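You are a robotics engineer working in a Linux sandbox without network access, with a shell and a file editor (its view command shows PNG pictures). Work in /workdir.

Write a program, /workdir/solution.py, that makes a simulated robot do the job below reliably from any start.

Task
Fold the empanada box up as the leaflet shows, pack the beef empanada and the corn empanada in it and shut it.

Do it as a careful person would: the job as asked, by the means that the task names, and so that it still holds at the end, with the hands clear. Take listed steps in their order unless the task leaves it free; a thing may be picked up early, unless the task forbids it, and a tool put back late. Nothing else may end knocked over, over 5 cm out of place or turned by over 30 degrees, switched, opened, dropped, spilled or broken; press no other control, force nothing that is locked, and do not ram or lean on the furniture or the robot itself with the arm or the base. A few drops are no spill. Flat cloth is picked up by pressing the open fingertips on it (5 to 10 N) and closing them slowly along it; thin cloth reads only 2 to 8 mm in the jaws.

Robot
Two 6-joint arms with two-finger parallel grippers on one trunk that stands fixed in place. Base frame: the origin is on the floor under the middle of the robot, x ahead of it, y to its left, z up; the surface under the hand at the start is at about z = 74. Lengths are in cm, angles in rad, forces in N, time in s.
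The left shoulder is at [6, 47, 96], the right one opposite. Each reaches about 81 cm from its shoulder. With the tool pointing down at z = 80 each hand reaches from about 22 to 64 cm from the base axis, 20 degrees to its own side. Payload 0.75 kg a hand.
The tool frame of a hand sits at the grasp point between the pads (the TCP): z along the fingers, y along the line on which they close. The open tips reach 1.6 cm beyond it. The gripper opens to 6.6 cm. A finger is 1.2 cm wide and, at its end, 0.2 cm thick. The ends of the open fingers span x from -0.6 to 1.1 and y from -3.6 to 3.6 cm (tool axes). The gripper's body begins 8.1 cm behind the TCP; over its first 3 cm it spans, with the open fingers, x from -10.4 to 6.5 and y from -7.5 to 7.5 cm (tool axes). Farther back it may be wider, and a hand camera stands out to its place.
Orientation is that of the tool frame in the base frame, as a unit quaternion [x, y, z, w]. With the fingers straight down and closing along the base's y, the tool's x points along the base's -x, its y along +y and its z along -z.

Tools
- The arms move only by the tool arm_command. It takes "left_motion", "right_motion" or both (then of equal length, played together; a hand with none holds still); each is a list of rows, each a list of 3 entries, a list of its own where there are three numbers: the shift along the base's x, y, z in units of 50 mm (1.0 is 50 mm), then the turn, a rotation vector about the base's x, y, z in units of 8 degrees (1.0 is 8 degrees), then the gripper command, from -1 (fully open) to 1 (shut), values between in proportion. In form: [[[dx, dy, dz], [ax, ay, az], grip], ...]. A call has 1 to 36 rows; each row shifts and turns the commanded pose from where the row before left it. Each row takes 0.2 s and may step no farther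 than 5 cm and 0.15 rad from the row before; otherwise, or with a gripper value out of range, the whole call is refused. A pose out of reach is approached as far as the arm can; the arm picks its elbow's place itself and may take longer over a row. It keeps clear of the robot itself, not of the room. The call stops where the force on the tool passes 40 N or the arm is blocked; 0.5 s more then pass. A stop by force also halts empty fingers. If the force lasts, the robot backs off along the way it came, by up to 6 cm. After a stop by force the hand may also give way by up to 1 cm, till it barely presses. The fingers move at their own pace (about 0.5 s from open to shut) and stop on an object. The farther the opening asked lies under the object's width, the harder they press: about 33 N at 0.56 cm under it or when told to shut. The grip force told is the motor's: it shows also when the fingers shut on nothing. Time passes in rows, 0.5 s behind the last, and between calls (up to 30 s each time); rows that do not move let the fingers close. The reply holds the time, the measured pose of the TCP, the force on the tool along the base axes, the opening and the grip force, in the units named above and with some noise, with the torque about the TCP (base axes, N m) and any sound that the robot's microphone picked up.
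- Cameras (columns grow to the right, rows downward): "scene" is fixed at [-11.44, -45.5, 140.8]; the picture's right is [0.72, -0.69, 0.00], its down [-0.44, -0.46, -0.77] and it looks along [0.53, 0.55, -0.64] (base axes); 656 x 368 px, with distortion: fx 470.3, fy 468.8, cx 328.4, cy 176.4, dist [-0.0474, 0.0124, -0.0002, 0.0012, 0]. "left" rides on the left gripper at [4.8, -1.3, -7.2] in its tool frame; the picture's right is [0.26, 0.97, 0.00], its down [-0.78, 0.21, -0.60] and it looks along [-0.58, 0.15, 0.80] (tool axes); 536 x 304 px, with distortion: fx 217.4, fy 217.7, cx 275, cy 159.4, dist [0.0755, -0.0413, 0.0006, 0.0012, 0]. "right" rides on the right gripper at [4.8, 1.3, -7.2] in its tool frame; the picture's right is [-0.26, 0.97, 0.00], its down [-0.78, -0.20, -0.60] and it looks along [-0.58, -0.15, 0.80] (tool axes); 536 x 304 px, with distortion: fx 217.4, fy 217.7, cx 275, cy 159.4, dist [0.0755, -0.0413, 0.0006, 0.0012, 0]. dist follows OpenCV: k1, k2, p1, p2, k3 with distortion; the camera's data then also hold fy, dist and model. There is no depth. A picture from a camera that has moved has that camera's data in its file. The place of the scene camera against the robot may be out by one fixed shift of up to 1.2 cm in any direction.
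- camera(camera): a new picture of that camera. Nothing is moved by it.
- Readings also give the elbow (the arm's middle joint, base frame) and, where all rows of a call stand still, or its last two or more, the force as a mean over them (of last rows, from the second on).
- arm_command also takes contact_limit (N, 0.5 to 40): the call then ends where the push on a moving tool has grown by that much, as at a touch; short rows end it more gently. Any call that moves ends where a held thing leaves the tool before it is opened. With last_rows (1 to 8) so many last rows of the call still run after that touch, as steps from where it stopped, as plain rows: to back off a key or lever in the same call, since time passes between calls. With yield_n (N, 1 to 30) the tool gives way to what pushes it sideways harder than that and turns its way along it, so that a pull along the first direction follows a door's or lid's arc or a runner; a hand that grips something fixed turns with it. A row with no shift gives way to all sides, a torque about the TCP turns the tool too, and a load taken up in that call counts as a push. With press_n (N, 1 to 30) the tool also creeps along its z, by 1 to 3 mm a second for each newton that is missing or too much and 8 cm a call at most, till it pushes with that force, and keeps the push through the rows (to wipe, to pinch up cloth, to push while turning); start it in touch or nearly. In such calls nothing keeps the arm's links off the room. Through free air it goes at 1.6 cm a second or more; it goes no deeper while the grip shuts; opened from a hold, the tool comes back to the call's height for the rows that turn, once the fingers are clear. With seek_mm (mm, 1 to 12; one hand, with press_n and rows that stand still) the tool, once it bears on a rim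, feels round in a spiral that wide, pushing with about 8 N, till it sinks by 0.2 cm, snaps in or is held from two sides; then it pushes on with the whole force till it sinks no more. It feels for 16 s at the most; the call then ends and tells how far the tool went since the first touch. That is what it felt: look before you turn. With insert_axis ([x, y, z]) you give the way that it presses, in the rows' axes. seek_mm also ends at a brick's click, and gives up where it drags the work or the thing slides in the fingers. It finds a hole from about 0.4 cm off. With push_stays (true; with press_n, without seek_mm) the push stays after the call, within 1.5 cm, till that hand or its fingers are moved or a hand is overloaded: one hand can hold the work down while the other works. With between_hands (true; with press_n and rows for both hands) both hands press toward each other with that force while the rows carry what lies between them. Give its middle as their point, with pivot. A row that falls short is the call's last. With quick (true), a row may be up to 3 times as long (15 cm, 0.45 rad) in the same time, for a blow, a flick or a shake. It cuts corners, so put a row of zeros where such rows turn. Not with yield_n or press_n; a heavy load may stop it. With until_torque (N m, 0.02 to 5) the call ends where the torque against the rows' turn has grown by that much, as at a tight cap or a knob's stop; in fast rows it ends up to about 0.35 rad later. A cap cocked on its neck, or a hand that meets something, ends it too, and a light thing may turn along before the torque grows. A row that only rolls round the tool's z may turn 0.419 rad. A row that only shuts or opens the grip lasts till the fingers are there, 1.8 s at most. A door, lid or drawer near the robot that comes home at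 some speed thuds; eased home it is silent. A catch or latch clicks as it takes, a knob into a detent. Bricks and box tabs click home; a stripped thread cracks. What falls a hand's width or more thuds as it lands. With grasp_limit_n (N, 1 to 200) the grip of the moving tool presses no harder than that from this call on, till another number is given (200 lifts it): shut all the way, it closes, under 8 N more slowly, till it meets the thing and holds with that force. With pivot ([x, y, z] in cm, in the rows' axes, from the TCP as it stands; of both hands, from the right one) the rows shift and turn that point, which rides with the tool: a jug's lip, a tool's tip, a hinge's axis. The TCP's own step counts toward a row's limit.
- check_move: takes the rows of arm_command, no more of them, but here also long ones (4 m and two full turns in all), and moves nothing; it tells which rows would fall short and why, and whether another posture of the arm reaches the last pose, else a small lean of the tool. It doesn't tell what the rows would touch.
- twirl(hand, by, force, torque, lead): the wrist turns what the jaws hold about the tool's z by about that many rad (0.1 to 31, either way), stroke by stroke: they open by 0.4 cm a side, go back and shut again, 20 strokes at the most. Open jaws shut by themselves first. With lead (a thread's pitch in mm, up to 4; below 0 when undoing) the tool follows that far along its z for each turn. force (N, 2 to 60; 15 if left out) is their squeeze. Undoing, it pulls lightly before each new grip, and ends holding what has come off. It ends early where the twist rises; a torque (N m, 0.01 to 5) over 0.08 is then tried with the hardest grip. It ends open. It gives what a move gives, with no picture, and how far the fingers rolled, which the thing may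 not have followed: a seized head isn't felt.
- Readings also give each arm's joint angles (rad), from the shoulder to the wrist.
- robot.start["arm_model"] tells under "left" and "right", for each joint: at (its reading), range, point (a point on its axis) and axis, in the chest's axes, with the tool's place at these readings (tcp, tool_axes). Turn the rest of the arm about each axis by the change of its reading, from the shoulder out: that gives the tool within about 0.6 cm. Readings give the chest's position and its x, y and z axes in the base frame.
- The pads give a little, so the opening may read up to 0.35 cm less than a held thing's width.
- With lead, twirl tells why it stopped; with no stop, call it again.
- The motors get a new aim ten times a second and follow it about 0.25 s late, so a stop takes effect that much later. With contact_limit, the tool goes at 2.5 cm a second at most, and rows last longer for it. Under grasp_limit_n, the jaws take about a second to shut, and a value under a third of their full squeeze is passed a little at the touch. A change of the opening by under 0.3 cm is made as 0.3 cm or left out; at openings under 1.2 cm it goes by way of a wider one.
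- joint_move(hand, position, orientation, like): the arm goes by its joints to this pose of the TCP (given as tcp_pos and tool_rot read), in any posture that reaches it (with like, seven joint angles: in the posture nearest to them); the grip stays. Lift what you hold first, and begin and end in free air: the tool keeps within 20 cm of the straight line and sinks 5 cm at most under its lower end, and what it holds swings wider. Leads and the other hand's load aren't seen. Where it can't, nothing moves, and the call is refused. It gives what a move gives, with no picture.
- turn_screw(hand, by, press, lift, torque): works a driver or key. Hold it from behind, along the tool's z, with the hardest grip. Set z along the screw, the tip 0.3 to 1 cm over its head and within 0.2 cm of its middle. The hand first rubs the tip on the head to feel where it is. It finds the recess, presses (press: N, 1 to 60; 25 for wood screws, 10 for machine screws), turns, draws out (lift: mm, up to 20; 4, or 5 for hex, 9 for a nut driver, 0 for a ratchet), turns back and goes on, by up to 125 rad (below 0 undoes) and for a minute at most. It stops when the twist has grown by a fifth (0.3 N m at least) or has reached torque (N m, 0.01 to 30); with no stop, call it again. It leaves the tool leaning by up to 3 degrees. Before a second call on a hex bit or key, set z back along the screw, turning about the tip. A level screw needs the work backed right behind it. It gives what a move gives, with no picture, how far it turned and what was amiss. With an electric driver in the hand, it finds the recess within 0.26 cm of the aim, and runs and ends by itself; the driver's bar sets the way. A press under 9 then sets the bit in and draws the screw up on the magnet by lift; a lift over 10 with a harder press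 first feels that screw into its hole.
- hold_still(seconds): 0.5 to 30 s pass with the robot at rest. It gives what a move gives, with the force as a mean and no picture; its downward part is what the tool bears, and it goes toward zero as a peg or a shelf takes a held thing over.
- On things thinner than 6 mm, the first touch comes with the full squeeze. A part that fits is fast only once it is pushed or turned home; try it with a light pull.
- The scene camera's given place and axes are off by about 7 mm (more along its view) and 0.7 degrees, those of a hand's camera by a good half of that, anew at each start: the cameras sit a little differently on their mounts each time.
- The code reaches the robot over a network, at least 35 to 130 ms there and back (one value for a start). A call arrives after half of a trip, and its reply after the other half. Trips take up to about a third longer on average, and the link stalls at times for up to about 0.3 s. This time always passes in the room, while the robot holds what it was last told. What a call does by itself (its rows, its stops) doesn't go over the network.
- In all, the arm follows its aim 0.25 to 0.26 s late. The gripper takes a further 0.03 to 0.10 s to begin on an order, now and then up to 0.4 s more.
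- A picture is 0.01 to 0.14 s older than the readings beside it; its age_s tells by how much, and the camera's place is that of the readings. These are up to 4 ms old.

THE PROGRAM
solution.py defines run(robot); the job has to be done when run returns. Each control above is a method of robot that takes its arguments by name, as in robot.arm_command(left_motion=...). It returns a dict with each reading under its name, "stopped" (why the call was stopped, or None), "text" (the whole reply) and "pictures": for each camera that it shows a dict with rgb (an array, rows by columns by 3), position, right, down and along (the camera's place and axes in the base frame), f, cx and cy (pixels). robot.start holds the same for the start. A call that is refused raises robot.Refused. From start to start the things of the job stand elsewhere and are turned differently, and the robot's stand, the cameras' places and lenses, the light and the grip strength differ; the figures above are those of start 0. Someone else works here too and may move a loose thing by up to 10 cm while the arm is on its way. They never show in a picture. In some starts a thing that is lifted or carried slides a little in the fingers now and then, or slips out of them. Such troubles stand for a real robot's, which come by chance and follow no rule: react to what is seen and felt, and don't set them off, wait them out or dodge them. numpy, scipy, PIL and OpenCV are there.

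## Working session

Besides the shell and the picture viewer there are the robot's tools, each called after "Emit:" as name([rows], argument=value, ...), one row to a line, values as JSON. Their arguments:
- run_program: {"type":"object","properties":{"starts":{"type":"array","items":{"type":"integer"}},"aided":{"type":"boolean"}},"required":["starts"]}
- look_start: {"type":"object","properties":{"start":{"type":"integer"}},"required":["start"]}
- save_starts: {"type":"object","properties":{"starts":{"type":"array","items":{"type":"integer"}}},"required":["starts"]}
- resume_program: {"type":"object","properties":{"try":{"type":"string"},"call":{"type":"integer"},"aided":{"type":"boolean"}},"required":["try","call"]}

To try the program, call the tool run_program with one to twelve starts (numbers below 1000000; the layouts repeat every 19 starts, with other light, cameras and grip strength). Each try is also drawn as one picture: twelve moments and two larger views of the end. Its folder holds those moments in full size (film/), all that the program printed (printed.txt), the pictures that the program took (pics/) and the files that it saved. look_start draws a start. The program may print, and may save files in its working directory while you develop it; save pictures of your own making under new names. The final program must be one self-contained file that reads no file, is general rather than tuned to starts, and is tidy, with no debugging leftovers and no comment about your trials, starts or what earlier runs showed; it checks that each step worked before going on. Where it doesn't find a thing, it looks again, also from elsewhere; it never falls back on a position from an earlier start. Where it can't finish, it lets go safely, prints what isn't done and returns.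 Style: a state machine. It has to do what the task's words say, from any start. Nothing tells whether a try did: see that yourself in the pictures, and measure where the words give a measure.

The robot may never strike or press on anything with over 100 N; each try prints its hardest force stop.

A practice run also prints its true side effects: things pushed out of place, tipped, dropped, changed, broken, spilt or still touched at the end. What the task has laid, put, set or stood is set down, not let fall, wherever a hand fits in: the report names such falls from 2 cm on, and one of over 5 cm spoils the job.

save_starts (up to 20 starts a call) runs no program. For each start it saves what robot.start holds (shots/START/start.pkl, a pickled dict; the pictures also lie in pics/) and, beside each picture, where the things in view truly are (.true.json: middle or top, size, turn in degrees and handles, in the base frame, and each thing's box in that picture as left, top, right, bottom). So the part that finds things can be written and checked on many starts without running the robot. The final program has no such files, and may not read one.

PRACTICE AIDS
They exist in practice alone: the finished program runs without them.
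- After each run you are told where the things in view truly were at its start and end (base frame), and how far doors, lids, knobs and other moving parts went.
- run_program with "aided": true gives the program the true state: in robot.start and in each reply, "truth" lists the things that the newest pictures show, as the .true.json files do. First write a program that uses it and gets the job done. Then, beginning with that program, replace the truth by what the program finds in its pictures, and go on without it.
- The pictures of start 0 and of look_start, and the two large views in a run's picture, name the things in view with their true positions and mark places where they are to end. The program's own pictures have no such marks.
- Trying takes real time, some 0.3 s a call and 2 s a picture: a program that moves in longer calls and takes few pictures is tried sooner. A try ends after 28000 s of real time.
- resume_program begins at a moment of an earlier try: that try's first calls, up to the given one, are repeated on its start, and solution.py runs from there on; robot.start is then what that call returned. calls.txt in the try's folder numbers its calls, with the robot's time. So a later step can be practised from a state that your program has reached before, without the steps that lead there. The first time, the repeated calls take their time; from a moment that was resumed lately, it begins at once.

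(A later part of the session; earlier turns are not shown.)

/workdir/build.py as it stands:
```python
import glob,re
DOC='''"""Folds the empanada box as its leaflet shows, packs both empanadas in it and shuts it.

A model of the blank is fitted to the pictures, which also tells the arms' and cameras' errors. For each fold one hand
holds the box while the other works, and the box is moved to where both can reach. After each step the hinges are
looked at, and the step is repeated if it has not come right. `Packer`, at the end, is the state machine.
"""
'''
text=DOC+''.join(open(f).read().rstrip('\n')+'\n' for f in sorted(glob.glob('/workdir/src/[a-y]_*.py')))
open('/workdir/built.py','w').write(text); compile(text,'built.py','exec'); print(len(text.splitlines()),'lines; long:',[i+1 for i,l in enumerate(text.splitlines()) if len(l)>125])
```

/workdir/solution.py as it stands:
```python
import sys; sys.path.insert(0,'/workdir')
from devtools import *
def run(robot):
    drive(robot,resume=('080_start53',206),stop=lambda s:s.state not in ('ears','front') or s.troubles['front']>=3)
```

```bash
cd /workdir; python3 /tmp/unused.py; python3 build.py; timeout 400 python3 mock.py 15 2>&1 | tail -2; cp built.py solution_v3.py; cp built.py solution.py; rm -rf /tmp/src_v3; cp -r src /tmp/src_v3; diff solution_v2.py solution_v3.py
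```

```text
once: []
attr never read: set()
undefined: set()
2755 lines; long: []
15 done 1215s 529c 113p cpu40 Sil0.7 Sil0.7 M Fol0.9 M Fol0.8 Eal1.0 Eal1.0 Eal1.0 Eal1.0 M Tol0.6 Frl0.6 Lir1.0 M Wir1.0 Wir1.0 M Wir1.0 Wir1.0 M Flr1.0 M Bal1.0 Par1.0 Par1.0 Shl0.5
1664a1665
>     KINKED = {'front': 26, 'top': 50, 'inner': 2}  # the shape of a wall that keeps the jaws apart
1708a1710,1711
>             if arm.opening > 0.5:
>                 rig.belief.expect_angles(self.KINKED)
1725c1728,1729
<         rig.play(self.lead(rig, arm, way, (self.first(), self.IN_LINE, self.TWIST[0]), 0, self.BEARING), holding=True)
---
>         path = self.lead(rig, arm, way, (self.first(), self.IN_LINE, self.TWIST[0]), 0, self.BEARING)
>         rig.play(path.by(-0.4 * self.along(self.TWIST[0][1]), rows=2), holding=True)  # the pull may have lifted the box
2676c2680,2681
<         job = (FrontRoll if creased else TopRecrease if curl > 60 else TopCrease)(belief.angles)
---
>         kinked = curl > 30 and front + curl > 50
>         job = (FrontRoll if creased else TopRecrease if kinked else TopCrease)(belief.angles)
```

Emit:
run_program(starts=[40,42,43,47,48,49,50,51,52,56,64,72])

```text
start 40: the program ran to its end; ended at 1788 s after 587 calls; force stops 0; side effects: none; picture: runs/088_start40/film.png
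truly, at the start (base frame, cm): empanada box middle [31.7, 5.4, 74.1], turned 29.0 degrees; beef empanada middle [35.9, -26.0, 76.1], turned 108.0 degrees; empanada box inside top [31.6, 5.5, 74.3], turned 29.0 degrees; corn empanada middle [45.7, -24.1, 76.1], turned 93.0 degrees; serving board middle [40.8, -25.0, 74.4], turned 101.0 degrees; empanada box front wall middle [36.5, -3.3, 74.1], turned to -0.0 degrees (shut 90.0, open 0.0); empanada box right side middle [40.9, 10.4, 74.1], turned to 0.0 degrees (shut 90.0, open 0.0); empanada box wall top middle [37.8, -5.6, 74.1], turned to -0.0 degrees (shut 90.0, open 0.0); empanada box right front ear middle [45.7, 1.5, 74.1], turned to -0.0 degrees (shut 90.0, open 0.0); empanada box back wall middle [26.9, 14.1, 74.1], turned to -0.0 degrees (shut 90.0, open 0.0); empanada box left side middle [22.6, 0.3, 74.1], turned to 0.0 degrees (shut 90.0, open 0.0); empanada box inner wall middle [39.0, -7.8, 74.1], turned to 0.0 degrees (shut 90.0, open 0.0); empanada box left front ear middle [27.5, -8.6, 74.1], turned to -0.0 degrees (shut 90.0, open 0.0); empanada box right back ear middle [36.1, 19.0, 74.1], turned to 0.0 degrees (shut 90.0, open 0.0); empanada box left back ear middle [17.9, 9.0, 74.1], turned to 0.0 degrees (shut 90.0, open 0.0); empanada box lid middle [22.4, 22.3, 74.1], turned to -0.0 degrees (shut 90.0, open 0.0)
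truly, at the end (base frame, cm): serving board middle [41.2, -24.9, 74.4], turned 101.0 degrees; empanada box left back ear middle [28.9, 16.8, 76.4], turned to 89.8 degrees (shut 90.0, open 0.0); empanada box back wall middle [34.5, 17.3, 76.4], turned to 87.8 degrees (shut 90.0, open 0.0); empanada box lid middle [34.6, 10.3, 78.3], turned to 94.9 degrees (shut 90.0, open 0.0); empanada box left lid wing middle [27.1, 9.9, 76.6], turned to 95.8 degrees (shut 90.0, open 0.0); empanada box left side middle [26.4, 9.5, 76.4], turned to 89.6 degrees (shut 90.0, open 0.0); empanada box right side middle [42.8, 9.7, 76.4], turned to 89.6 degrees (shut 90.0, open 0.0)
truly, parts that move: empanada box front wall turns from 90 (shut) to 0 (open) degrees: -0 at the start, -0 to 90.6 on the way, 89.4 at the end; empanada box right side turns from 90 (shut) to 0 (open) degrees: 0 at the start, 0 to 135.2 on the way, 89.6 at the end; empanada box wall top turns from 90 (shut) to 0 (open) degrees: -0 at the start, -0.5 to 103.9 on the way, 80.8 at the end; empanada box right front ear turns from 90 (shut) to 0 (open) degrees: -0 at the start, -1.3 to 121.7 on the way, 89.6 at the end; empanada box back wall turns from 90 (shut) to 0 (open) degrees: -0 at the start, -3.5 to 90.6 on the way, 87.8 at the end; empanada box left side turns from 90 (shut) to 0 (open) degrees: 0 at the start, 0 to 136.6 on the way, 89.6 at the end; empanada box inner wall turns from 90 (shut) to 0 (open) degrees: 0 at the start, 0 to 107.8 on the way, 98.2 at the end; empanada box left front ear turns from 90 (shut) to 0 (open) degrees: -0 at the start, -4.6 to 121.8 on the way, 89.6 at the end
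pack: the empanada is not in the fingers
pack: stopped in row 5 (right hand): the held thing left the tool; the commanded pose is now the measured one
pack: the box is not where it was
The box is folded, packed and shut.

start 42: the program ran to its end; ended at 1677 s after 531 calls; force stops 0; side effects: none; picture: runs/088_start42/film.png
truly, at the start (base frame, cm): empanada box middle [29.1, 23.6, 74.1], turned 155.0 degrees; beef empanada middle [44.6, -14.3, 76.1], turned -31.0 degrees; empanada box inside top [29.0, 23.5, 74.3], turned 155.0 degrees; corn empanada middle [38.4, -22.1, 76.1], turned -46.0 degrees; serving board middle [41.5, -18.2, 74.4], turned -38.0 degrees; empanada box left lid wing middle [29.4, 1.9, 74.1], turned to 0.0 degrees (shut 90.0, open 0.0); empanada box left back ear middle [34.4, 10.3, 74.1], turned to 0.0 degrees (shut 90.0, open 0.0); empanada box back wall middle [24.9, 14.6, 74.1], turned to -0.0 degrees (shut 90.0, open 0.0); empanada box left side middle [38.5, 19.3, 74.1], turned to 0.0 degrees (shut 90.0, open 0.0); empanada box lid middle [21.0, 6.1, 74.1], turned to 0.0 degrees (shut 90.0, open 0.0); empanada box right back ear middle [15.5, 19.0, 74.1], turned to 0.0 degrees (shut 90.0, open 0.0); empanada box left front ear middle [42.8, 28.5, 74.1], turned to -0.0 degrees (shut 90.0, open 0.0); empanada box front wall middle [33.3, 32.6, 74.1], turned to -0.0 degrees (shut 90.0, open 0.0); empanada box right side middle [19.6, 28.0, 74.1], turned to 0.0 degrees (shut 90.0, open 0.0); empanada box wall top middle [34.3, 35.0, 74.1], turned to -0.0 degrees (shut 90.0, open 0.0); empanada box inner wall middle [35.4, 37.3, 74.1], turned to 0.0 degrees (shut 90.0, open 0.0)
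truly, at the end (base frame, cm): empanada box back wall middle [34.2, 17.0, 76.4], turned to 87.3 degrees (shut 90.0, open 0.0); serving board middle [41.5, -18.2, 74.4], turned -38.0 degrees; empanada box lid middle [34.6, 9.9, 78.5], turned to 93.6 degrees (shut 90.0, open 0.0); empanada box left lid wing middle [27.1, 9.3, 76.8], turned to 96.4 degrees (shut 90.0, open 0.0); empanada box left side middle [26.5, 8.8, 76.4], turned to 89.6 degrees (shut 90.0, open 0.0); empanada box right side middle [42.8, 9.7, 76.4], turned to 89.3 degrees (shut 90.0, open 0.0)
truly, parts that move: empanada box left lid wing turns from 90 (shut) to 0 (open) degrees: 0 at the start, 0 to 172 on the way, 96.4 at the end; empanada box left back ear turns from 90 (shut) to 0 (open) degrees: 0 at the start, -3.1 to 149.8 on the way, 89.4 at the end; empanada box back wall turns from 90 (shut) to 0 (open) degrees: -0 at the start, -0.8 to 90.6 on the way, 87.3 at the end; empanada box left side turns from 90 (shut) to 0 (open) degrees: 0 at the start, 0 to 136.9 on the way, 89.6 at the end; empanada box lid turns from 90 (shut) to 0 (open) degrees: 0 at the start, -0.1 to 97.1 on the way, 93.6 at the end; empanada box right back ear turns from 90 (shut) to 0 (open) degrees: 0 at the start, -14.2 to 149.9 on the way, 89.5 at the end; empanada box left front ear turns from 90 (shut) to 0 (open) degrees: -0 at the start, -3.3 to 121.6 on the way, 89.6 at the end; empanada box front wall turns from 90 (shut) to 0 (open) degrees: -0 at the start, -0 to 90.6 on the way, 89.4 at the end
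The box is folded, packed and shut.

start 43: the program ran to its end; ended at 1706 s after 540 calls; force stops 0; side effects: none; picture: runs/088_start43/film.png
truly, at the start (base frame, cm): empanada box middle [40.1, 23.6, 74.1], turned -24.0 degrees; beef empanada middle [48.5, -14.2, 76.1], turned 26.0 degrees; empanada box inside top [40.2, 23.8, 74.3], turned -24.0 degrees; corn empanada middle [51.8, -23.6, 76.1], turned 11.0 degrees; empanada box back wall middle [44.2, 32.7, 74.1], turned to -0.0 degrees (shut 90.0, open 0.0); empanada box left side middle [30.6, 27.8, 74.1], turned to 0.0 degrees (shut 90.0, open 0.0); empanada box right side middle [49.7, 19.4, 74.1], turned to 0.0 degrees (shut 90.0, open 0.0); empanada box left back ear middle [34.6, 36.8, 74.1], turned to 0.0 degrees (shut 90.0, open 0.0); empanada box front wall middle [36.1, 14.5, 74.1], turned to -0.0 degrees (shut 90.0, open 0.0); empanada box right back ear middle [53.6, 28.4, 74.1], turned to 0.0 degrees (shut 90.0, open 0.0); empanada box wall top middle [35.1, 12.2, 74.1], turned to -0.0 degrees (shut 90.0, open 0.0); empanada box left front ear middle [26.5, 18.5, 74.1], turned to -0.0 degrees (shut 90.0, open 0.0); empanada box right front ear middle [45.5, 10.1, 74.1], turned to -0.0 degrees (shut 90.0, open 0.0); empanada box lid middle [48.0, 41.3, 74.1], turned to 0.0 degrees (shut 90.0, open 0.0); empanada box inner wall middle [34.1, 9.8, 74.1], turned to 0.0 degrees (shut 90.0, open 0.0); empanada box left lid wing middle [39.5, 45.3, 74.1], turned to 0.0 degrees (shut 90.0, open 0.0)
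truly, at the end (base frame, cm): empanada box left back ear middle [30.4, 16.9, 76.4], turned to 89.4 degrees (shut 90.0, open 0.0); empanada box back wall middle [36.0, 17.3, 76.4], turned to 87.3 degrees (shut 90.0, open 0.0); empanada box left lid wing middle [28.4, 10.0, 76.8], turned to 96.4 degrees (shut 90.0, open 0.0); empanada box lid middle [35.9, 10.2, 78.5], turned to 93.6 degrees (shut 90.0, open 0.0); serving board middle [50.3, -18.8, 74.4], turned 19.0 degrees; empanada box left side middle [27.7, 9.6, 76.4], turned to 89.8 degrees (shut 90.0, open 0.0); empanada box right side middle [44.1, 9.5, 76.4], turned to 89.6 degrees (shut 90.0, open 0.0)
truly, parts that move: empanada box back wall turns from 90 (shut) to 0 (open) degrees: -0 at the start, -1.7 to 90.6 on the way, 87.3 at the end; empanada box left side turns from 90 (shut) to 0 (open) degrees: 0 at the start, 0 to 129.1 on the way, 89.8 at the end; empanada box right side turns from 90 (shut) to 0 (open) degrees: 0 at the start, 0 to 139.2 on the way, 89.6 at the end; empanada box left back ear turns from 90 (shut) to 0 (open) degrees: 0 at the start, -0.1 to 150 on the way, 89.4 at the end; empanada box front wall turns from 90 (shut) to 0 (open) degrees: -0 at the start, -0 to 91.9 on the way, 89.4 at the end; empanada box right back ear turns from 90 (shut) to 0 (open) degrees: 0 at the start, -6.8 to 148.5 on the way, 89.4 at the end; empanada box wall top turns from 90 (shut) to 0 (open) degrees: -0 at the start, -0.3 to 107.5 on the way, 80.5 at the end; empanada box left front ear turns from 90 (shut) to 0 (open) degrees: -0 at the start, -0.3 to 122.3 on the way, 89.6 at the end
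The box is folded, packed and shut.

start 47: the program did not end by itself; ended at 1391 s after 453 calls; force stops 0; side effects: none; picture: runs/088_start47/film.png
truly, at the start (base frame, cm): empanada box middle [37.9, 21.7, 74.1], turned 163.0 degrees; beef empanada middle [48.5, -19.5, 76.1], turned 9.0 degrees; empanada box inside top [37.8, 21.5, 74.3], turned 163.0 degrees; corn empanada middle [48.8, -29.5, 76.1], turned -6.0 degrees; empanada box right back ear middle [25.1, 15.2, 74.1], turned to 0.0 degrees (shut 90.0, open 0.0); empanada box right lid wing middle [23.2, 5.6, 74.1], turned to 0.0 degrees (shut 90.0, open 0.0); empanada box back wall middle [35.0, 12.1, 74.1], turned to -0.0 degrees (shut 90.0, open 0.0); empanada box lid middle [32.3, 3.1, 74.1], turned to 0.0 degrees (shut 90.0, open 0.0); empanada box right side middle [27.9, 24.7, 74.1], turned to 0.0 degrees (shut 90.0, open 0.0); empanada box lid flap middle [29.7, -5.4, 74.1], turned to 0.0 degrees (shut 90.0, open 0.0); empanada box left lid wing middle [41.2, 0.2, 74.1], turned to 0.0 degrees (shut 90.0, open 0.0); empanada box left back ear middle [45.0, 9.2, 74.1], turned to 0.0 degrees (shut 90.0, open 0.0); empanada box left side middle [47.8, 18.7, 74.1], turned to 0.0 degrees (shut 90.0, open 0.0); empanada box right front ear middle [30.8, 34.4, 74.1], turned to -0.0 degrees (shut 90.0, open 0.0); empanada box front wall middle [40.7, 31.2, 74.1], turned to -0.0 degrees (shut 90.0, open 0.0); empanada box wall top middle [41.5, 33.6, 74.1], turned to -0.0 degrees (shut 90.0, open 0.0)
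truly, at the end (base frame, cm): empanada box middle [34.0, 9.9, 74.2], turned -175.0 degrees; beef empanada middle [48.5, -19.5, 76.1], turned 9.0 degrees; empanada box inside top [34.0, 9.7, 74.3], turned -175.0 degrees; corn empanada middle [48.8, -29.5, 76.1], turned -6.0 degrees; empanada box lid flap middle [36.1, -14.0, 84.3], turned to 47.7 degrees (shut 90.0, open 0.0); empanada box left lid wing middle [43.0, -6.6, 79.9], turned to 96.0 degrees (shut 90.0, open 0.0); empanada box lid middle [35.6, -8.1, 78.3], turned to 35.7 degrees (shut 90.0, open 0.0); empanada box right lid wing middle [28.1, -8.0, 79.9], turned to 96.1 degrees (shut 90.0, open 0.0); serving board middle [48.6, -24.5, 74.4], turned 2.0 degrees; empanada box left back ear middle [40.3, 3.0, 76.4], turned to 89.8 degrees (shut 90.0, open 0.0); empanada box back wall middle [34.9, 0.0, 74.1], turned to -0.0 degrees (shut 90.0, open 0.0); empanada box right back ear middle [29.0, 2.0, 76.4], turned to 88.3 degrees (shut 90.0, open 0.0); empanada box left side middle [42.1, 10.6, 76.4], turned to 89.8 degrees (shut 90.0, open 0.0); empanada box right side middle [25.9, 9.1, 76.4], turned to 88.7 degrees (shut 90.0, open 0.0); empanada box wall top middle [33.4, 17.2, 78.7], turned to 80.4 degrees (shut 90.0, open 0.0); empanada box front wall middle [33.3, 17.5, 76.4], turned to 89.4 degrees (shut 90.0, open 0.0)
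truly, parts that move: empanada box right back ear turns from 90 (shut) to 0 (open) degrees: 0 at the start, -5.2 to 148.6 on the way, 88.3 at the end; empanada box right lid wing turns from 90 (shut) to 0 (open) degrees: 0 at the start, -0.1 to 172 on the way, 96.1 at the end; empanada box back wall turns from 90 (shut) to 0 (open) degrees: -0 at the start, -1.8 to 2.1 on the way, -0 at the end; empanada box lid turns from 90 (shut) to 0 (open) degrees: 0 at the start, -0.1 to 97.4 on the way, 35.7 at the end; empanada box right side turns from 90 (shut) to 0 (open) degrees: 0 at the start, 0 to 138 on the way, 88.7 at the end; empanada box lid flap turns from 90 (shut) to 0 (open) degrees: 0 at the start, -5.9 to 98.6 on the way, 47.7 at the end; empanada box left lid wing turns from 90 (shut) to 0 (open) degrees: 0 at the start, 0 to 172 on the way, 96 at the end; empanada box left back ear turns from 90 (shut) to 0 (open) degrees: 0 at the start, -3.3 to 150.4 on the way, 89.8 at the end
flap: out of the right arm's reach

start 48: the program ran to its end; ended at 1710 s after 550 calls; force stops 0; side effects: none; picture: runs/088_start48/film.png
truly, at the start (base frame, cm): empanada box middle [47.5, 26.9, 74.1], turned 161.0 degrees; beef empanada middle [58.4, -11.0, 76.1], turned -62.0 degrees; empanada box inside top [47.5, 26.8, 74.3], turned 161.0 degrees; corn empanada middle [49.1, -14.7, 76.1], turned -77.0 degrees; empanada box right side middle [37.7, 30.3, 74.1], turned to 0.0 degrees (shut 90.0, open 0.0); empanada box right back ear middle [34.5, 20.9, 74.1], turned to 0.0 degrees (shut 90.0, open 0.0); empanada box right front ear middle [41.0, 39.9, 74.1], turned to -0.0 degrees (shut 90.0, open 0.0); empanada box back wall middle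 [44.4, 17.5, 74.1], turned to -0.0 degrees (shut 90.0, open 0.0); empanada box front wall middle [50.7, 36.3, 74.1], turned to -0.0 degrees (shut 90.0, open 0.0); empanada box wall top middle [51.6, 38.8, 74.1], turned to -0.0 degrees (shut 90.0, open 0.0); empanada box right lid wing middle [32.3, 11.4, 74.1], turned to 0.0 degrees (shut 90.0, open 0.0); empanada box inner wall middle [52.4, 41.2, 74.1], turned to 0.0 degrees (shut 90.0, open 0.0); empanada box lid middle [41.4, 8.6, 74.1], turned to 0.0 degrees (shut 90.0, open 0.0); empanada box left side middle [57.4, 23.6, 74.1], turned to 0.0 degrees (shut 90.0, open 0.0); empanada box left back ear middle [54.2, 14.3, 74.1], turned to 0.0 degrees (shut 90.0, open 0.0); empanada box left front ear middle [60.7, 33.3, 74.1], turned to -0.0 degrees (shut 90.0, open 0.0)
truly, at the end (base frame, cm): empanada box middle [38.0, 8.9, 74.1], turned -3.0 degrees; empanada box left back ear middle [32.7, 16.5, 76.4], turned to 90.6 degrees (shut 90.0, open 0.0); empanada box back wall middle [38.3, 16.7, 76.4], turned to 88.1 degrees (shut 90.0, open 0.0); empanada box left lid wing middle [30.5, 9.7, 76.7], turned to 95.7 degrees (shut 90.0, open 0.0); empanada box lid middle [38.0, 9.6, 78.4], turned to 93.7 degrees (shut 90.0, open 0.0); empanada box left side middle [29.8, 9.3, 76.4], turned to 89.4 degrees (shut 90.0, open 0.0); empanada box right side middle [46.1, 8.6, 76.4], turned to 89.4 degrees (shut 90.0, open 0.0); serving board middle [53.7, -12.8, 74.4], turned -69.0 degrees
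truly, parts that move: empanada box right side turns from 90 (shut) to 0 (open) degrees: 0 at the start, -0.1 to 134.9 on the way, 89.4 at the end; empanada box right back ear turns from 90 (shut) to 0 (open) degrees: 0 at the start, -0.2 to 150.5 on the way, 90.6 at the end; empanada box right front ear turns from 90 (shut) to 0 (open) degrees: -0 at the start, -1 to 122 on the way, 89.6 at the end; empanada box back wall turns from 90 (shut) to 0 (open) degrees: -0 at the start, -1.3 to 90.6 on the way, 88.1 at the end; empanada box front wall turns from 90 (shut) to 0 (open) degrees: -0 at the start, -0.1 to 91.3 on the way, 89.4 at the end; empanada box wall top turns from 90 (shut) to 0 (open) degrees: -0 at the start, -0 to 106 on the way, 80.3 at the end; empanada box right lid wing turns from 90 (shut) to 0 (open) degrees: 0 at the start, 0 to 172 on the way, 96.1 at the end; empanada box inner wall turns from 90 (shut) to 0 (open) degrees: 0 at the start, 0 to 107.7 on the way, 98.6 at the end
back: the box is not where it was
The box is folded, packed and shut.

start 49: the program ran to its end; ended at 1902 s after 623 calls; force stops 0; side effects: none; picture: runs/088_start49/film.png
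truly, at the start (base frame, cm): empanada box middle [34.3, 28.8, 74.1], turned 170.0 degrees; beef empanada middle [36.3, -13.6, 76.1], turned 6.0 degrees; empanada box inside top [34.2, 28.6, 74.3], turned 170.0 degrees; corn empanada middle [36.1, -23.6, 76.1], turned -9.0 degrees; empanada box left front ear middle [46.2, 37.0, 74.1], turned to -0.0 degrees (shut 90.0, open 0.0); empanada box leaflet middle [65.1, 33.3, 87.3], turned -88.0 degrees; empanada box left side middle [44.5, 27.0, 74.1], turned to 0.0 degrees (shut 90.0, open 0.0); empanada box front wall middle [36.0, 38.6, 74.1], turned to -0.0 degrees (shut 90.0, open 0.0); empanada box wall top middle [36.4, 41.1, 74.1], turned to -0.0 degrees (shut 90.0, open 0.0); empanada box inner wall middle [36.8, 43.6, 74.1], turned to 0.0 degrees (shut 90.0, open 0.0); empanada box left back ear middle [42.8, 17.3, 74.1], turned to 0.0 degrees (shut 90.0, open 0.0); empanada box lid flap middle [29.4, 0.9, 74.1], turned to 0.0 degrees (shut 90.0, open 0.0); empanada box back wall middle [32.6, 19.0, 74.1], turned to -0.0 degrees (shut 90.0, open 0.0); empanada box right front ear middle [25.8, 40.6, 74.1], turned to -0.0 degrees (shut 90.0, open 0.0); empanada box right side middle [24.0, 30.5, 74.1], turned to 0.0 degrees (shut 90.0, open 0.0); empanada box lid middle [31.0, 9.7, 74.1], turned to 0.0 degrees (shut 90.0, open 0.0)
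truly, at the end (base frame, cm): empanada box left back ear middle [29.0, 21.4, 76.4], turned to 89.4 degrees (shut 90.0, open 0.0); empanada box back wall middle [34.7, 21.8, 76.4], turned to 87.3 degrees (shut 90.0, open 0.0); serving board middle [36.2, -18.6, 74.4], turned -1.0 degrees; empanada box lid middle [34.6, 14.7, 78.6], turned to 93.1 degrees (shut 90.0, open 0.0); empanada box left lid wing middle [27.1, 14.5, 76.9], turned to 96.6 degrees (shut 90.0, open 0.0); empanada box left side middle [26.5, 14.0, 76.4], turned to 90.1 degrees (shut 90.0, open 0.0); empanada box right side middle [42.8, 13.9, 76.4], turned to 89.4 degrees (shut 90.0, open 0.0); empanada box wall top middle [34.6, 6.6, 78.7], turned to 79.9 degrees (shut 90.0, open 0.0); empanada box leaflet middle [65.1, 33.3, 87.3], turned -88.0 degrees; empanada box inner wall middle [34.6, 7.0, 76.6], turned to 99.1 degrees (shut 90.0, open 0.0); empanada box front wall middle [34.6, 6.3, 76.4], turned to 89.5 degrees (shut 90.0, open 0.0)
truly, parts that move: empanada box left front ear turns from 90 (shut) to 0 (open) degrees: -0 at the start, -3.3 to 121.9 on the way, 89.6 at the end; empanada box left side turns from 90 (shut) to 0 (open) degrees: 0 at the start, 0 to 137 on the way, 90.1 at the end; empanada box front wall turns from 90 (shut) to 0 (open) degrees: -0 at the start, -2.8 to 90.5 on the way, 89.5 at the end; empanada box wall top turns from 90 (shut) to 0 (open) degrees: -0 at the start, -0.1 to 104.7 on the way, 79.9 at the end; empanada box inner wall turns from 90 (shut) to 0 (open) degrees: 0 at the start, 0 to 107.6 on the way, 99.1 at the end; empanada box left back ear turns from 90 (shut) to 0 (open) degrees: 0 at the start, -3.2 to 150.2 on the way, 89.4 at the end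; empanada box lid flap turns from 90 (shut) to 0 (open) degrees: 0 at the start, 0 to 120.1 on the way, 86.5 at the end; empanada box back wall turns from 90 (shut) to 0 (open) degrees: -0 at the start, -1.7 to 90.6 on the way, 87.3 at the end
back: the box is not where it was
pack: the empanada is not between the fingers
pack: stopped in row 5 (right hand): the held thing left the tool; the commanded pose is now the measured one
The box is folded, packed and shut.

start 50: the program ran to its end; ended at 1702 s after 545 calls; force stops 0; side effects: none; picture: runs/088_start50/film.png
truly, at the start (base frame, cm): empanada box middle [33.5, 20.2, 74.1], turned 43.0 degrees; beef empanada middle [31.7, -31.6, 76.1], turned -178.0 degrees; empanada box inside top [33.4, 20.4, 74.3], turned 43.0 degrees; corn empanada middle [32.6, -21.6, 76.1], turned 167.0 degrees; empanada box left side middle [25.9, 13.1, 74.1], turned to 0.0 degrees (shut 90.0, open 0.0); empanada box left front ear middle [32.9, 5.7, 74.1], turned to -0.0 degrees (shut 90.0, open 0.0); empanada box front wall middle [40.3, 13.0, 74.1], turned to -0.0 degrees (shut 90.0, open 0.0); empanada box wall top middle [42.1, 11.1, 74.1], turned to -0.0 degrees (shut 90.0, open 0.0); empanada box inner wall middle [43.8, 9.2, 74.1], turned to 0.0 degrees (shut 90.0, open 0.0); empanada box left back ear middle [19.2, 20.3, 74.1], turned to 0.0 degrees (shut 90.0, open 0.0); empanada box back wall middle [26.7, 27.5, 74.1], turned to -0.0 degrees (shut 90.0, open 0.0); empanada box right side middle [41.1, 27.4, 74.1], turned to -0.0 degrees (shut 90.0, open 0.0); serving board middle [32.1, -26.6, 74.4], turned 175.0 degrees; empanada box right front ear middle [48.1, 19.9, 74.1], turned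 to -0.0 degrees (shut 90.0, open 0.0); empanada box right back ear middle [34.4, 34.5, 74.1], turned to 0.0 degrees (shut 90.0, open 0.0); empanada box left lid wing middle [13.2, 28.1, 74.1], turned to 0.0 degrees (shut 90.0, open 0.0)
truly, at the end (base frame, cm): serving board middle [32.1, -26.6, 74.4], turned 175.0 degrees; empanada box back wall middle [34.1, 15.2, 76.4], turned to 89.7 degrees (shut 90.0, open 0.0); empanada box lid middle [34.7, 8.1, 78.3], turned to 92.9 degrees (shut 90.0, open 0.0); empanada box left lid wing middle [27.2, 7.3, 76.6], turned to 95.4 degrees (shut 90.0, open 0.0); empanada box left side middle [26.6, 6.9, 76.4], turned to 89.4 degrees (shut 90.0, open 0.0); empanada box wall top middle [35.3, 0.2, 78.7], turned to 80.5 degrees (shut 90.0, open 0.0); empanada box right side middle [42.9, 8.2, 76.4], turned to 89.6 degrees (shut 90.0, open 0.0); empanada box front wall middle [35.4, -0.1, 76.4], turned to 89.4 degrees (shut 90.0, open 0.0)
truly, parts that move: empanada box left side turns from 90 (shut) to 0 (open) degrees: 0 at the start, 0 to 134.7 on the way, 89.4 at the end; empanada box left front ear turns from 90 (shut) to 0 (open) degrees: -0 at the start, -0.5 to 121.7 on the way, 89.6 at the end; empanada box front wall turns from 90 (shut) to 0 (open) degrees: -0 at the start, -0 to 90.5 on the way, 89.4 at the end; empanada box wall top turns from 90 (shut) to 0 (open) degrees: -0 at the start, -0 to 106.5 on the way, 80.5 at the end; empanada box inner wall turns from 90 (shut) to 0 (open) degrees: 0 at the start, 0 to 107.6 on the way, 98.5 at the end; empanada box left back ear turns from 90 (shut) to 0 (open) degrees: 0 at the start, -1 to 150.3 on the way, 89.5 at the end; empanada box back wall turns from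 90 (shut) to 0 (open) degrees: -0 at the start, -3.3 to 90.6 on the way, 89.7 at the end; empanada box right side turns from 90 (shut) to 0 (open) degrees: -0 at the start, -0 to 136.4 on the way, 89.6 at the end
The box is folded, packed and shut.

start 51: the program did not end by itself; ended at 1326 s after 431 calls; force stops 0; side effects: none; picture: runs/088_start51/film.png
truly, at the start (base frame, cm): empanada box middle [36.5, 21.0, 74.1], turned 174.0 degrees; beef empanada middle [42.7, -19.6, 76.1], turned 0.0 degrees; empanada box inside top [36.5, 20.9, 74.3], turned 174.0 degrees; corn empanada middle [41.5, -29.6, 76.1], turned -15.0 degrees; serving board middle [42.1, -24.6, 74.4], turned -7.0 degrees; empanada box lid flap middle [33.3, -7.1, 74.1], turned to 0.0 degrees (shut 90.0, open 0.0); empanada box left lid wing middle [43.6, 0.5, 74.1], turned to 0.0 degrees (shut 90.0, open 0.0); empanada box lid middle [34.3, 1.8, 74.1], turned to 0.0 degrees (shut 90.0, open 0.0); empanada box back wall middle [35.4, 11.2, 74.1], turned to -0.0 degrees (shut 90.0, open 0.0); empanada box right back ear middle [25.1, 12.4, 74.1], turned to 0.0 degrees (shut 90.0, open 0.0); empanada box right lid wing middle [24.9, 2.6, 74.1], turned to 0.0 degrees (shut 90.0, open 0.0); empanada box right side middle [26.1, 22.2, 74.1], turned to 0.0 degrees (shut 90.0, open 0.0); empanada box left back ear middle [45.7, 10.1, 74.1], turned to 0.0 degrees (shut 90.0, open 0.0); empanada box left side middle [46.8, 19.9, 74.1], turned to 0.0 degrees (shut 90.0, open 0.0); empanada box front wall middle [37.6, 30.9, 74.1], turned to -0.0 degrees (shut 90.0, open 0.0); empanada box right front ear middle [27.3, 32.3, 74.1], turned to -0.0 degrees (shut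 90.0, open 0.0)
truly, at the end (base frame, cm): empanada box middle [39.5, 22.7, 74.2], turned 177.0 degrees; beef empanada middle [42.7, -19.6, 76.1], turned 0.0 degrees; empanada box inside top [39.5, 22.5, 74.3], turned 177.0 degrees; corn empanada middle [41.5, -29.6, 76.1], turned -15.0 degrees; empanada box lid flap middle [38.5, 0.7, 86.9], turned to 4.5 degrees (shut 90.0, open 0.0); empanada box right lid wing middle [31.3, 7.6, 81.1], turned to 96.5 degrees (shut 90.0, open 0.0); empanada box lid middle [38.8, 6.1, 79.8], turned to 51.9 degrees (shut 90.0, open 0.0); empanada box right back ear middle [33.5, 15.6, 76.4], turned to 89.6 degrees (shut 90.0, open 0.0); empanada box left lid wing middle [48.1, 5.5, 80.0], turned to 0.1 degrees (shut 90.0, open 0.0); empanada box back wall middle [39.0, 12.7, 74.1], turned to -0.0 degrees (shut 90.0, open 0.0); empanada box right side middle [31.3, 23.0, 76.4], turned to 88.7 degrees (shut 90.0, open 0.0); empanada box left back ear middle [44.8, 15.1, 76.4], turned to 89.5 degrees (shut 90.0, open 0.0); serving board middle [42.1, -24.6, 74.4], turned -7.0 degrees; empanada box left side middle [47.6, 22.3, 76.4], turned to 89.5 degrees (shut 90.0, open 0.0); empanada box wall top middle [39.8, 30.0, 78.7], turned to 81.8 degrees (shut 90.0, open 0.0); empanada box inner wall middle [39.8, 29.6, 76.5], turned to 97.2 degrees (shut 90.0, open 0.0)
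truly, parts that move: empanada box lid flap turns from 90 (shut) to 0 (open) degrees: 0 at the start, -6.7 to 62.7 on the way, 4.5 at the end; empanada box left lid wing turns from 90 (shut) to 0 (open) degrees: 0 at the start, 0 to 0.2 on the way, 0.1 at the end; empanada box lid turns from 90 (shut) to 0 (open) degrees: 0 at the start, -0.1 to 98.5 on the way, 51.9 at the end; empanada box back wall turns from 90 (shut) to 0 (open) degrees: -0 at the start, -2.8 to 1.1 on the way, -0 at the end; empanada box right back ear turns from 90 (shut) to 0 (open) degrees: 0 at the start, 0 to 150.4 on the way, 89.6 at the end; empanada box right lid wing turns from 90 (shut) to 0 (open) degrees: 0 at the start, -0.1 to 172 on the way, 96.5 at the end; empanada box right side turns from 90 (shut) to 0 (open) degrees: 0 at the start, 0 to 134 on the way, 88.7 at the end; empanada box left back ear turns from 90 (shut) to 0 (open) degrees: 0 at the start, -4.7 to 149.9 on the way, 89.5 at the end

start 52: the program ran to its end; ended at 1697 s after 567 calls; force stops 0; side effects: none; picture: runs/088_start52/film.png
truly, at the start (base frame, cm): empanada box middle [37.1, 20.4, 74.1], turned -166.0 degrees; beef empanada middle [34.9, -21.4, 76.1], turned 57.0 degrees; empanada box inside top [37.1, 20.3, 74.3], turned -166.0 degrees; corn empanada middle [42.5, -27.8, 76.1], turned 42.0 degrees; empanada box right back ear middle [29.4, 8.4, 74.1], turned to 0.0 degrees (shut 90.0, open 0.0); empanada box back wall middle [39.5, 10.8, 74.1], turned to -0.0 degrees (shut 90.0, open 0.0); empanada box right side middle [27.0, 17.9, 74.1], turned to 0.0 degrees (shut 90.0, open 0.0); empanada box right lid wing middle [32.7, -0.9, 74.1], turned to 0.0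 degrees (shut 90.0, open 0.0); empanada box lid flap middle [43.9, -7.0, 74.1], turned to 0.0 degrees (shut 90.0, open 0.0); serving board middle [38.7, -24.6, 74.4], turned 50.0 degrees; empanada box lid middle [41.7, 1.7, 74.1], turned to 0.0 degrees (shut 90.0, open 0.0); empanada box left back ear middle [49.5, 13.4, 74.1], turned to 0.0 degrees (shut 90.0, open 0.0); empanada box left side middle [47.2, 22.9, 74.1], turned to 0.0 degrees (shut 90.0, open 0.0); empanada box front wall middle [34.7, 30.1, 74.1], turned to -0.0 degrees (shut 90.0, open 0.0); empanada box right front ear middle [24.5, 27.8, 74.1], turned to -0.0 degrees (shut 90.0, open 0.0); empanada box left lid wing middle [50.9, 3.7, 74.1], turned to 0.0 degrees (shut 90.0, open 0.0)
truly, at the end (base frame, cm): empanada box middle [34.2, 9.0, 74.1], turned 3.0 degrees; serving board middle [38.7, -24.6, 74.4], turned 50.0 degrees; empanada box back wall middle [33.7, 16.7, 76.4], turned to 89.4 degrees (shut 90.0, open 0.0); empanada box lid middle [34.1, 9.6, 78.3], turned to 93.2 degrees (shut 90.0, open 0.0); empanada box left lid wing middle [26.6, 8.9, 76.6], turned to 95.7 degrees (shut 90.0, open 0.0); empanada box left side middle [26.0, 8.6, 76.4], turned to 89.5 degrees (shut 90.0, open 0.0); empanada box right side middle [42.3, 9.4, 76.4], turned to 89.6 degrees (shut 90.0, open 0.0)
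truly, parts that move: empanada box right back ear turns from 90 (shut) to 0 (open) degrees: 0 at the start, 0 to 150.8 on the way, 92.4 at the end; empanada box back wall turns from 90 (shut) to 0 (open) degrees: -0 at the start, -1.8 to 90.6 on the way, 89.4 at the end; empanada box right side turns from 90 (shut) to 0 (open) degrees: 0 at the start, 0 to 129 on the way, 89.6 at the end; empanada box right lid wing turns from 90 (shut) to 0 (open) degrees: 0 at the start, -0.1 to 172 on the way, 95.6 at the end; empanada box lid flap turns from 90 (shut) to 0 (open) degrees: 0 at the start, -16.5 to 115.2 on the way, 86.8 at the end; empanada box lid turns from 90 (shut) to 0 (open) degrees: 0 at the start, -0.1 to 97.6 on the way, 93.2 at the end; empanada box left back ear turns from 90 (shut) to 0 (open) degrees: 0 at the start, -16.2 to 149.6 on the way, 89.5 at the end; empanada box left side turns from 90 (shut) to 0 (open) degrees: 0 at the start, -0.4 to 142.4 on the way, 89.5 at the end
front: the box is not where it was
pack: the empanada is not between the fingers
The box is folded, packed and shut.

start 56: the program ran to its end; ended at 1596 s after 513 calls; force stops 0; side effects: none; picture: runs/088_start56/film.png
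truly, at the start (base frame, cm): empanada box middle [38.2, 20.7, 74.1], turned -20.0 degrees; beef empanada middle [32.7, -26.9, 76.1], turned 78.0 degrees; empanada box inside top [38.3, 20.9, 74.3], turned -20.0 degrees; corn empanada middle [42.2, -30.1, 76.1], turned 63.0 degrees; empanada box front wall middle [34.8, 11.4, 74.1], turned to -0.0 degrees (shut 90.0, open 0.0); empanada box wall top middle [33.9, 8.9, 74.1], turned to -0.0 degrees (shut 90.0, open 0.0); empanada box right side middle [48.0, 17.1, 74.1], turned to 0.0 degrees (shut 90.0, open 0.0); empanada box right front ear middle [44.5, 7.6, 74.1], turned to -0.0 degrees (shut 90.0, open 0.0); empanada box inner wall middle [33.1, 6.5, 74.1], turned to 0.0 degrees (shut 90.0, open 0.0); empanada box left side middle [28.4, 24.3, 74.1], turned to 0.0 degrees (shut 90.0, open 0.0); empanada box back wall middle [41.6, 30.0, 74.1], turned to -0.0 degrees (shut 90.0, open 0.0); empanada box left front ear middle [25.0, 14.7, 74.1], turned to -0.0 degrees (shut 90.0, open 0.0); serving board middle [37.4, -28.5, 74.4], turned 71.0 degrees; empanada box right back ear middle [51.4, 26.4, 74.1], turned to 0.0 degrees (shut 90.0, open 0.0); empanada box left back ear middle [31.8, 33.5, 74.1], turned to 0.0 degrees (shut 90.0, open 0.0); empanada box lid middle [44.8, 38.9, 74.1], turned to 0.0 degrees (shut 90.0, open 0.0)
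truly, at the end (base frame, cm): serving board middle [37.5, -28.5, 74.4], turned 71.0 degrees; empanada box back wall middle [34.5, 18.0, 76.4], turned to 88.4 degrees (shut 90.0, open 0.0); empanada box lid middle [34.8, 10.9, 78.4], turned to 93.7 degrees (shut 90.0, open 0.0); empanada box left lid wing middle [27.3, 10.2, 76.7], turned to 95.5 degrees (shut 90.0, open 0.0); empanada box left side middle [26.7, 9.8, 76.4], turned to 89.4 degrees (shut 90.0, open 0.0); empanada box right side middle [43.0, 10.7, 76.4], turned to 89.5 degrees (shut 90.0, open 0.0)
truly, parts that move: empanada box front wall turns from 90 (shut) to 0 (open) degrees: -0 at the start, -0.2 to 90.6 on the way, 89.4 at the end; empanada box wall top turns from 90 (shut) to 0 (open) degrees: -0 at the start, -0 to 114.7 on the way, 82.7 at the end; empanada box right side turns from 90 (shut) to 0 (open) degrees: 0 at the start, 0 to 138.9 on the way, 89.5 at the end; empanada box right front ear turns from 90 (shut) to 0 (open) degrees: -0 at the start, -6.8 to 121.6 on the way, 89.6 at the end; empanada box inner wall turns from 90 (shut) to 0 (open) degrees: 0 at the start, -9.5 to 108.2 on the way, 96.3 at the end; empanada box left side turns from 90 (shut) to 0 (open) degrees: 0 at the start, 0 to 130.3 on the way, 89.4 at the end; empanada box back wall turns from 90 (shut) to 0 (open) degrees: -0 at the start, -2.6 to 90.6 on the way, 88.4 at the end; empanada box left front ear turns from 90 (shut) to 0 (open) degrees: -0 at the start, -0.1 to 122 on the way, 89.6 at the end
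The box is folded, packed and shut.

start 64: the program ran to its end; ended at 1670 s after 532 calls; force stops 0; side effects: none; picture: runs/088_start64/film.png
truly, at the start (base frame, cm): empanada box middle [35.9, 8.4, 74.1], turned 9.0 degrees; beef empanada middle [34.5, -17.4, 76.1], turned -12.0 degrees; empanada box inside top [35.9, 8.6, 74.3], turned 9.0 degrees; corn empanada middle [31.2, -26.9, 76.1], turned -27.0 degrees; serving board middle [32.8, -22.2, 74.4], turned -19.0 degrees; empanada box left side middle [25.6, 6.7, 74.1], turned to 0.0 degrees (shut 90.0, open 0.0); empanada box left front ear middle [27.3, -3.3, 74.1], turned to -0.0 degrees (shut 90.0, open 0.0); empanada box left back ear middle [24.1, 16.5, 74.1], turned to 0.0 degrees (shut 90.0, open 0.0); empanada box front wall middle [37.5, -1.4, 74.1], turned to -0.0 degrees (shut 90.0, open 0.0); empanada box back wall middle [34.3, 18.2, 74.1], turned to -0.0 degrees (shut 90.0, open 0.0); empanada box wall top middle [38.0, -3.9, 74.1], turned to -0.0 degrees (shut 90.0, open 0.0); empanada box inner wall middle [38.4, -6.4, 74.1], turned to 0.0 degrees (shut 90.0, open 0.0); empanada box right side middle [46.2, 10.1, 74.1], turned to 0.0 degrees (shut 90.0, open 0.0); empanada box left lid wing middle [23.4, 26.2, 74.1], turned to 0.0 degrees (shut 90.0, open 0.0); empanada box right front ear middle [47.8, 0.1, 74.1], turned to -0.0 degrees (shut 90.0, open 0.0); empanada box right back ear middle [44.6, 19.8, 74.1], turned to 0.0 degrees (shut 90.0, open 0.0)
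truly, at the end (base frame, cm): serving board middle [32.8, -22.1, 74.4], turned -19.0 degrees; empanada box back wall middle [36.1, 18.2, 76.4], turned to 88.2 degrees (shut 90.0, open 0.0); empanada box lid middle [36.8, 11.2, 78.3], turned to 94.4 degrees (shut 90.0, open 0.0); empanada box left lid wing middle [29.3, 10.3, 76.6], turned to 95.8 degrees (shut 90.0, open 0.0); empanada box left side middle [28.7, 9.8, 76.4], turned to 89.6 degrees (shut 90.0, open 0.0); empanada box right side middle [45.0, 11.3, 76.4], turned to 89.6 degrees (shut 90.0, open 0.0)
truly, parts that move: empanada box left side turns from 90 (shut) to 0 (open) degrees: 0 at the start, 0 to 137.1 on the way, 89.6 at the end; empanada box left front ear turns from 90 (shut) to 0 (open) degrees: -0 at the start, -3.6 to 122.3 on the way, 89.6 at the end; empanada box left back ear turns from 90 (shut) to 0 (open) degrees: 0 at the start, -3.6 to 149.9 on the way, 89.4 at the end; empanada box front wall turns from 90 (shut) to 0 (open) degrees: -0 at the start, -0 to 91.5 on the way, 89.4 at the end; empanada box back wall turns from 90 (shut) to 0 (open) degrees: -0 at the start, -1.4 to 90.5 on the way, 88.2 at the end; empanada box wall top turns from 90 (shut) to 0 (open) degrees: -0 at the start, -0 to 110.1 on the way, 80.5 at the end; empanada box inner wall turns from 90 (shut) to 0 (open) degrees: 0 at the start, 0 to 108.5 on the way, 98.5 at the end; empanada box right side turns from 90 (shut) to 0 (open) degrees: 0 at the start, 0 to 135.4 on the way, 89.6 at the end
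pack: the empanada is not between the fingers
The box is folded, packed and shut.

start 72: the program ran to its end; ended at 1640 s after 523 calls; force stops 0; side effects: none; picture: runs/088_start72/film.png
truly, at the start (base frame, cm): empanada box middle [38.0, 11.0, 74.1], turned -9.0 degrees; beef empanada middle [51.8, -19.4, 76.1], turned -90.0 degrees; empanada box inside top [38.0, 11.1, 74.3], turned -9.0 degrees; corn empanada middle [41.9, -18.2, 76.1], turned -105.0 degrees; empanada box left side middle [27.7, 12.7, 74.1], turned to 0.0 degrees (shut 90.0, open 0.0); empanada box left back ear middle [29.3, 22.4, 74.1], turned to 0.0 degrees (shut 90.0, open 0.0); empanada box back wall middle [39.6, 20.8, 74.1], turned to -0.0 degrees (shut 90.0, open 0.0); empanada box left front ear middle [26.1, 2.6, 74.1], turned to -0.0 degrees (shut 90.0, open 0.0); empanada box front wall middle [36.4, 1.2, 74.1], turned to -0.0 degrees (shut 90.0, open 0.0); empanada box wall top middle [36.0, -1.4, 74.1], turned to -0.0 degrees (shut 90.0, open 0.0); serving board middle [46.9, -18.8, 74.4], turned -97.0 degrees; empanada box right side middle [48.3, 9.3, 74.1], turned to 0.0 degrees (shut 90.0, open 0.0); empanada box left lid wing middle [31.9, 31.9, 74.1], turned to 0.0 degrees (shut 90.0, open 0.0); empanada box lid middle [41.1, 30.0, 74.1], turned to 0.0 degrees (shut 90.0, open 0.0); empanada box right back ear middle [49.8, 19.0, 74.1], turned to 0.0 degrees (shut 90.0, open 0.0); empanada box inner wall middle [35.5, -3.9, 74.1], turned to 0.0 degrees (shut 90.0, open 0.0)
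truly, at the end (base frame, cm): empanada box left back ear middle [30.3, 15.2, 76.4], turned to 90.1 degrees (shut 90.0, open 0.0); empanada box back wall middle [35.9, 15.7, 76.4], turned to 87.8 degrees (shut 90.0, open 0.0); serving board middle [46.9, -18.8, 74.4], turned -97.0 degrees; empanada box lid middle [36.0, 8.6, 78.4], turned to 94.2 degrees (shut 90.0, open 0.0); empanada box left lid wing middle [28.4, 8.3, 76.7], turned to 95.2 degrees (shut 90.0, open 0.0); empanada box left side middle [27.8, 7.9, 76.4], turned to 89.5 degrees (shut 90.0, open 0.0); empanada box right side middle [44.1, 8.0, 76.4], turned to 89.5 degrees (shut 90.0, open 0.0); empanada box wall top middle [36.0, 0.6, 78.7], turned to 82.7 degrees (shut 90.0, open 0.0)
truly, parts that move: empanada box left side turns from 90 (shut) to 0 (open) degrees: 0 at the start, 0 to 137 on the way, 89.5 at the end; empanada box left back ear turns from 90 (shut) to 0 (open) degrees: 0 at the start, -3.3 to 150.5 on the way, 90.1 at the end; empanada box back wall turns from 90 (shut) to 0 (open) degrees: -0 at the start, -1.3 to 90.6 on the way, 87.8 at the end; empanada box left front ear turns from 90 (shut) to 0 (open) degrees: -0 at the start, -3.4 to 122.7 on the way, 89.6 at the end; empanada box front wall turns from 90 (shut) to 0 (open) degrees: -0 at the start, -0 to 90.6 on the way, 89.4 at the end; empanada box wall top turns from 90 (shut) to 0 (open) degrees: -0 at the start, -0 to 114 on the way, 82.7 at the end; empanada box right side turns from 90 (shut) to 0 (open) degrees: 0 at the start, 0 to 132.7 on the way, 89.5 at the end; empanada box left lid wing turns from 90 (shut) to 0 (open) degrees: 0 at the start, 0 to 172 on the way, 95.2 at the end
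The box is folded, packed and shut.
```

```bash
cd /workdir; for s in 47 51; do echo "-- $s"; ls -la runs/088_start$s | head; cat runs/088_start$s/printed.txt; tail -8 runs/088_start$s/calls.txt; ls runs/088_start$s/pics | tail -4; done; free -m; nproc; cat /sys/fs/cgroup/memory.max /sys/fs/cgroup/memory.peak /sys/fs/cgroup/memory.events 2>/dev/null; cat /sys/fs/cgroup/memory/memory.limit_in_bytes /sys/fs/cgroup/memory/memory.max_usage_in_bytes /sys/fs/cgroup/memory/memory.oom_control 2>/dev/null; dmesg 2>/dev/null | tail -5; df -h /tmp /workdir
```

```text
-- 47
total 1628
drwxr-xr-x   4 agent agent    4096 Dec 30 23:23 .
drwxr-xr-x 156 agent agent    4096 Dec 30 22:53 ..
-rw-r--r--   1 agent agent   10275 Jan  1  1970 calls.txt
drwxr-xr-x   2 agent agent    4096 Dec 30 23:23 film
-rw-r--r--   1 agent agent 1490830 Jan  1  1970 film.png
drwxr-xr-x   2 agent agent   12288 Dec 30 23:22 pics
-rw-r--r--   1 agent agent      35 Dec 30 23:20 printed.txt
-rw-r--r--   1 agent agent  134546 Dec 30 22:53 solution.py
flap: out of the right arm's reach
446 1374.3 s arm_command
447 1375.1 s joint_move
448 1376.0 s arm_command
449 1376.1 s camera
450 1376.2 s camera
451 1386.9 s arm_command
452 1391.1 s arm_command
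453 1391.1 s camera
490_scene.json
490_scene.png
493_right.json
493_right.png
-- 51
total 1492
drwxr-xr-x   4 agent agent    4096 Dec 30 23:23 .
drwxr-xr-x 156 agent agent    4096 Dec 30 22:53 ..
-rw-r--r--   1 agent agent    9779 Jan  1  1970 calls.txt
drwxr-xr-x   2 agent agent    4096 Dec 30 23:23 film
-rw-r--r--   1 agent agent 1353912 Jan  1  1970 film.png
drwxr-xr-x   2 agent agent   12288 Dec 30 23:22 pics
-rw-r--r--   1 agent agent       0 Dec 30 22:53 printed.txt
-rw-r--r--   1 agent agent  134546 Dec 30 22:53 solution.py
424 1305.3 s arm_command
425 1309.1 s arm_command
426 1310.6 s arm_command
427 1315.6 s arm_command
428 1315.7 s camera
429 1315.9 s camera
430 1325.5 s arm_command
431 1325.6 s camera
471_scene.json
471_scene.png
473_left.json
473_left.png
               total        used        free      shared  buff/cache   available
Mem:            3984         366        3514          13         346        3618
Swap:              0           0           0
2
9223372036854771712
4006199296
oom_kill_disable 0
under_oom 0
oom_kill 0
Filesystem      Size  Used Avail Use% Mounted on
/dev/vda        252G   11G   72G  13% /
/dev/vda        252G   11G   72G  13% /
```

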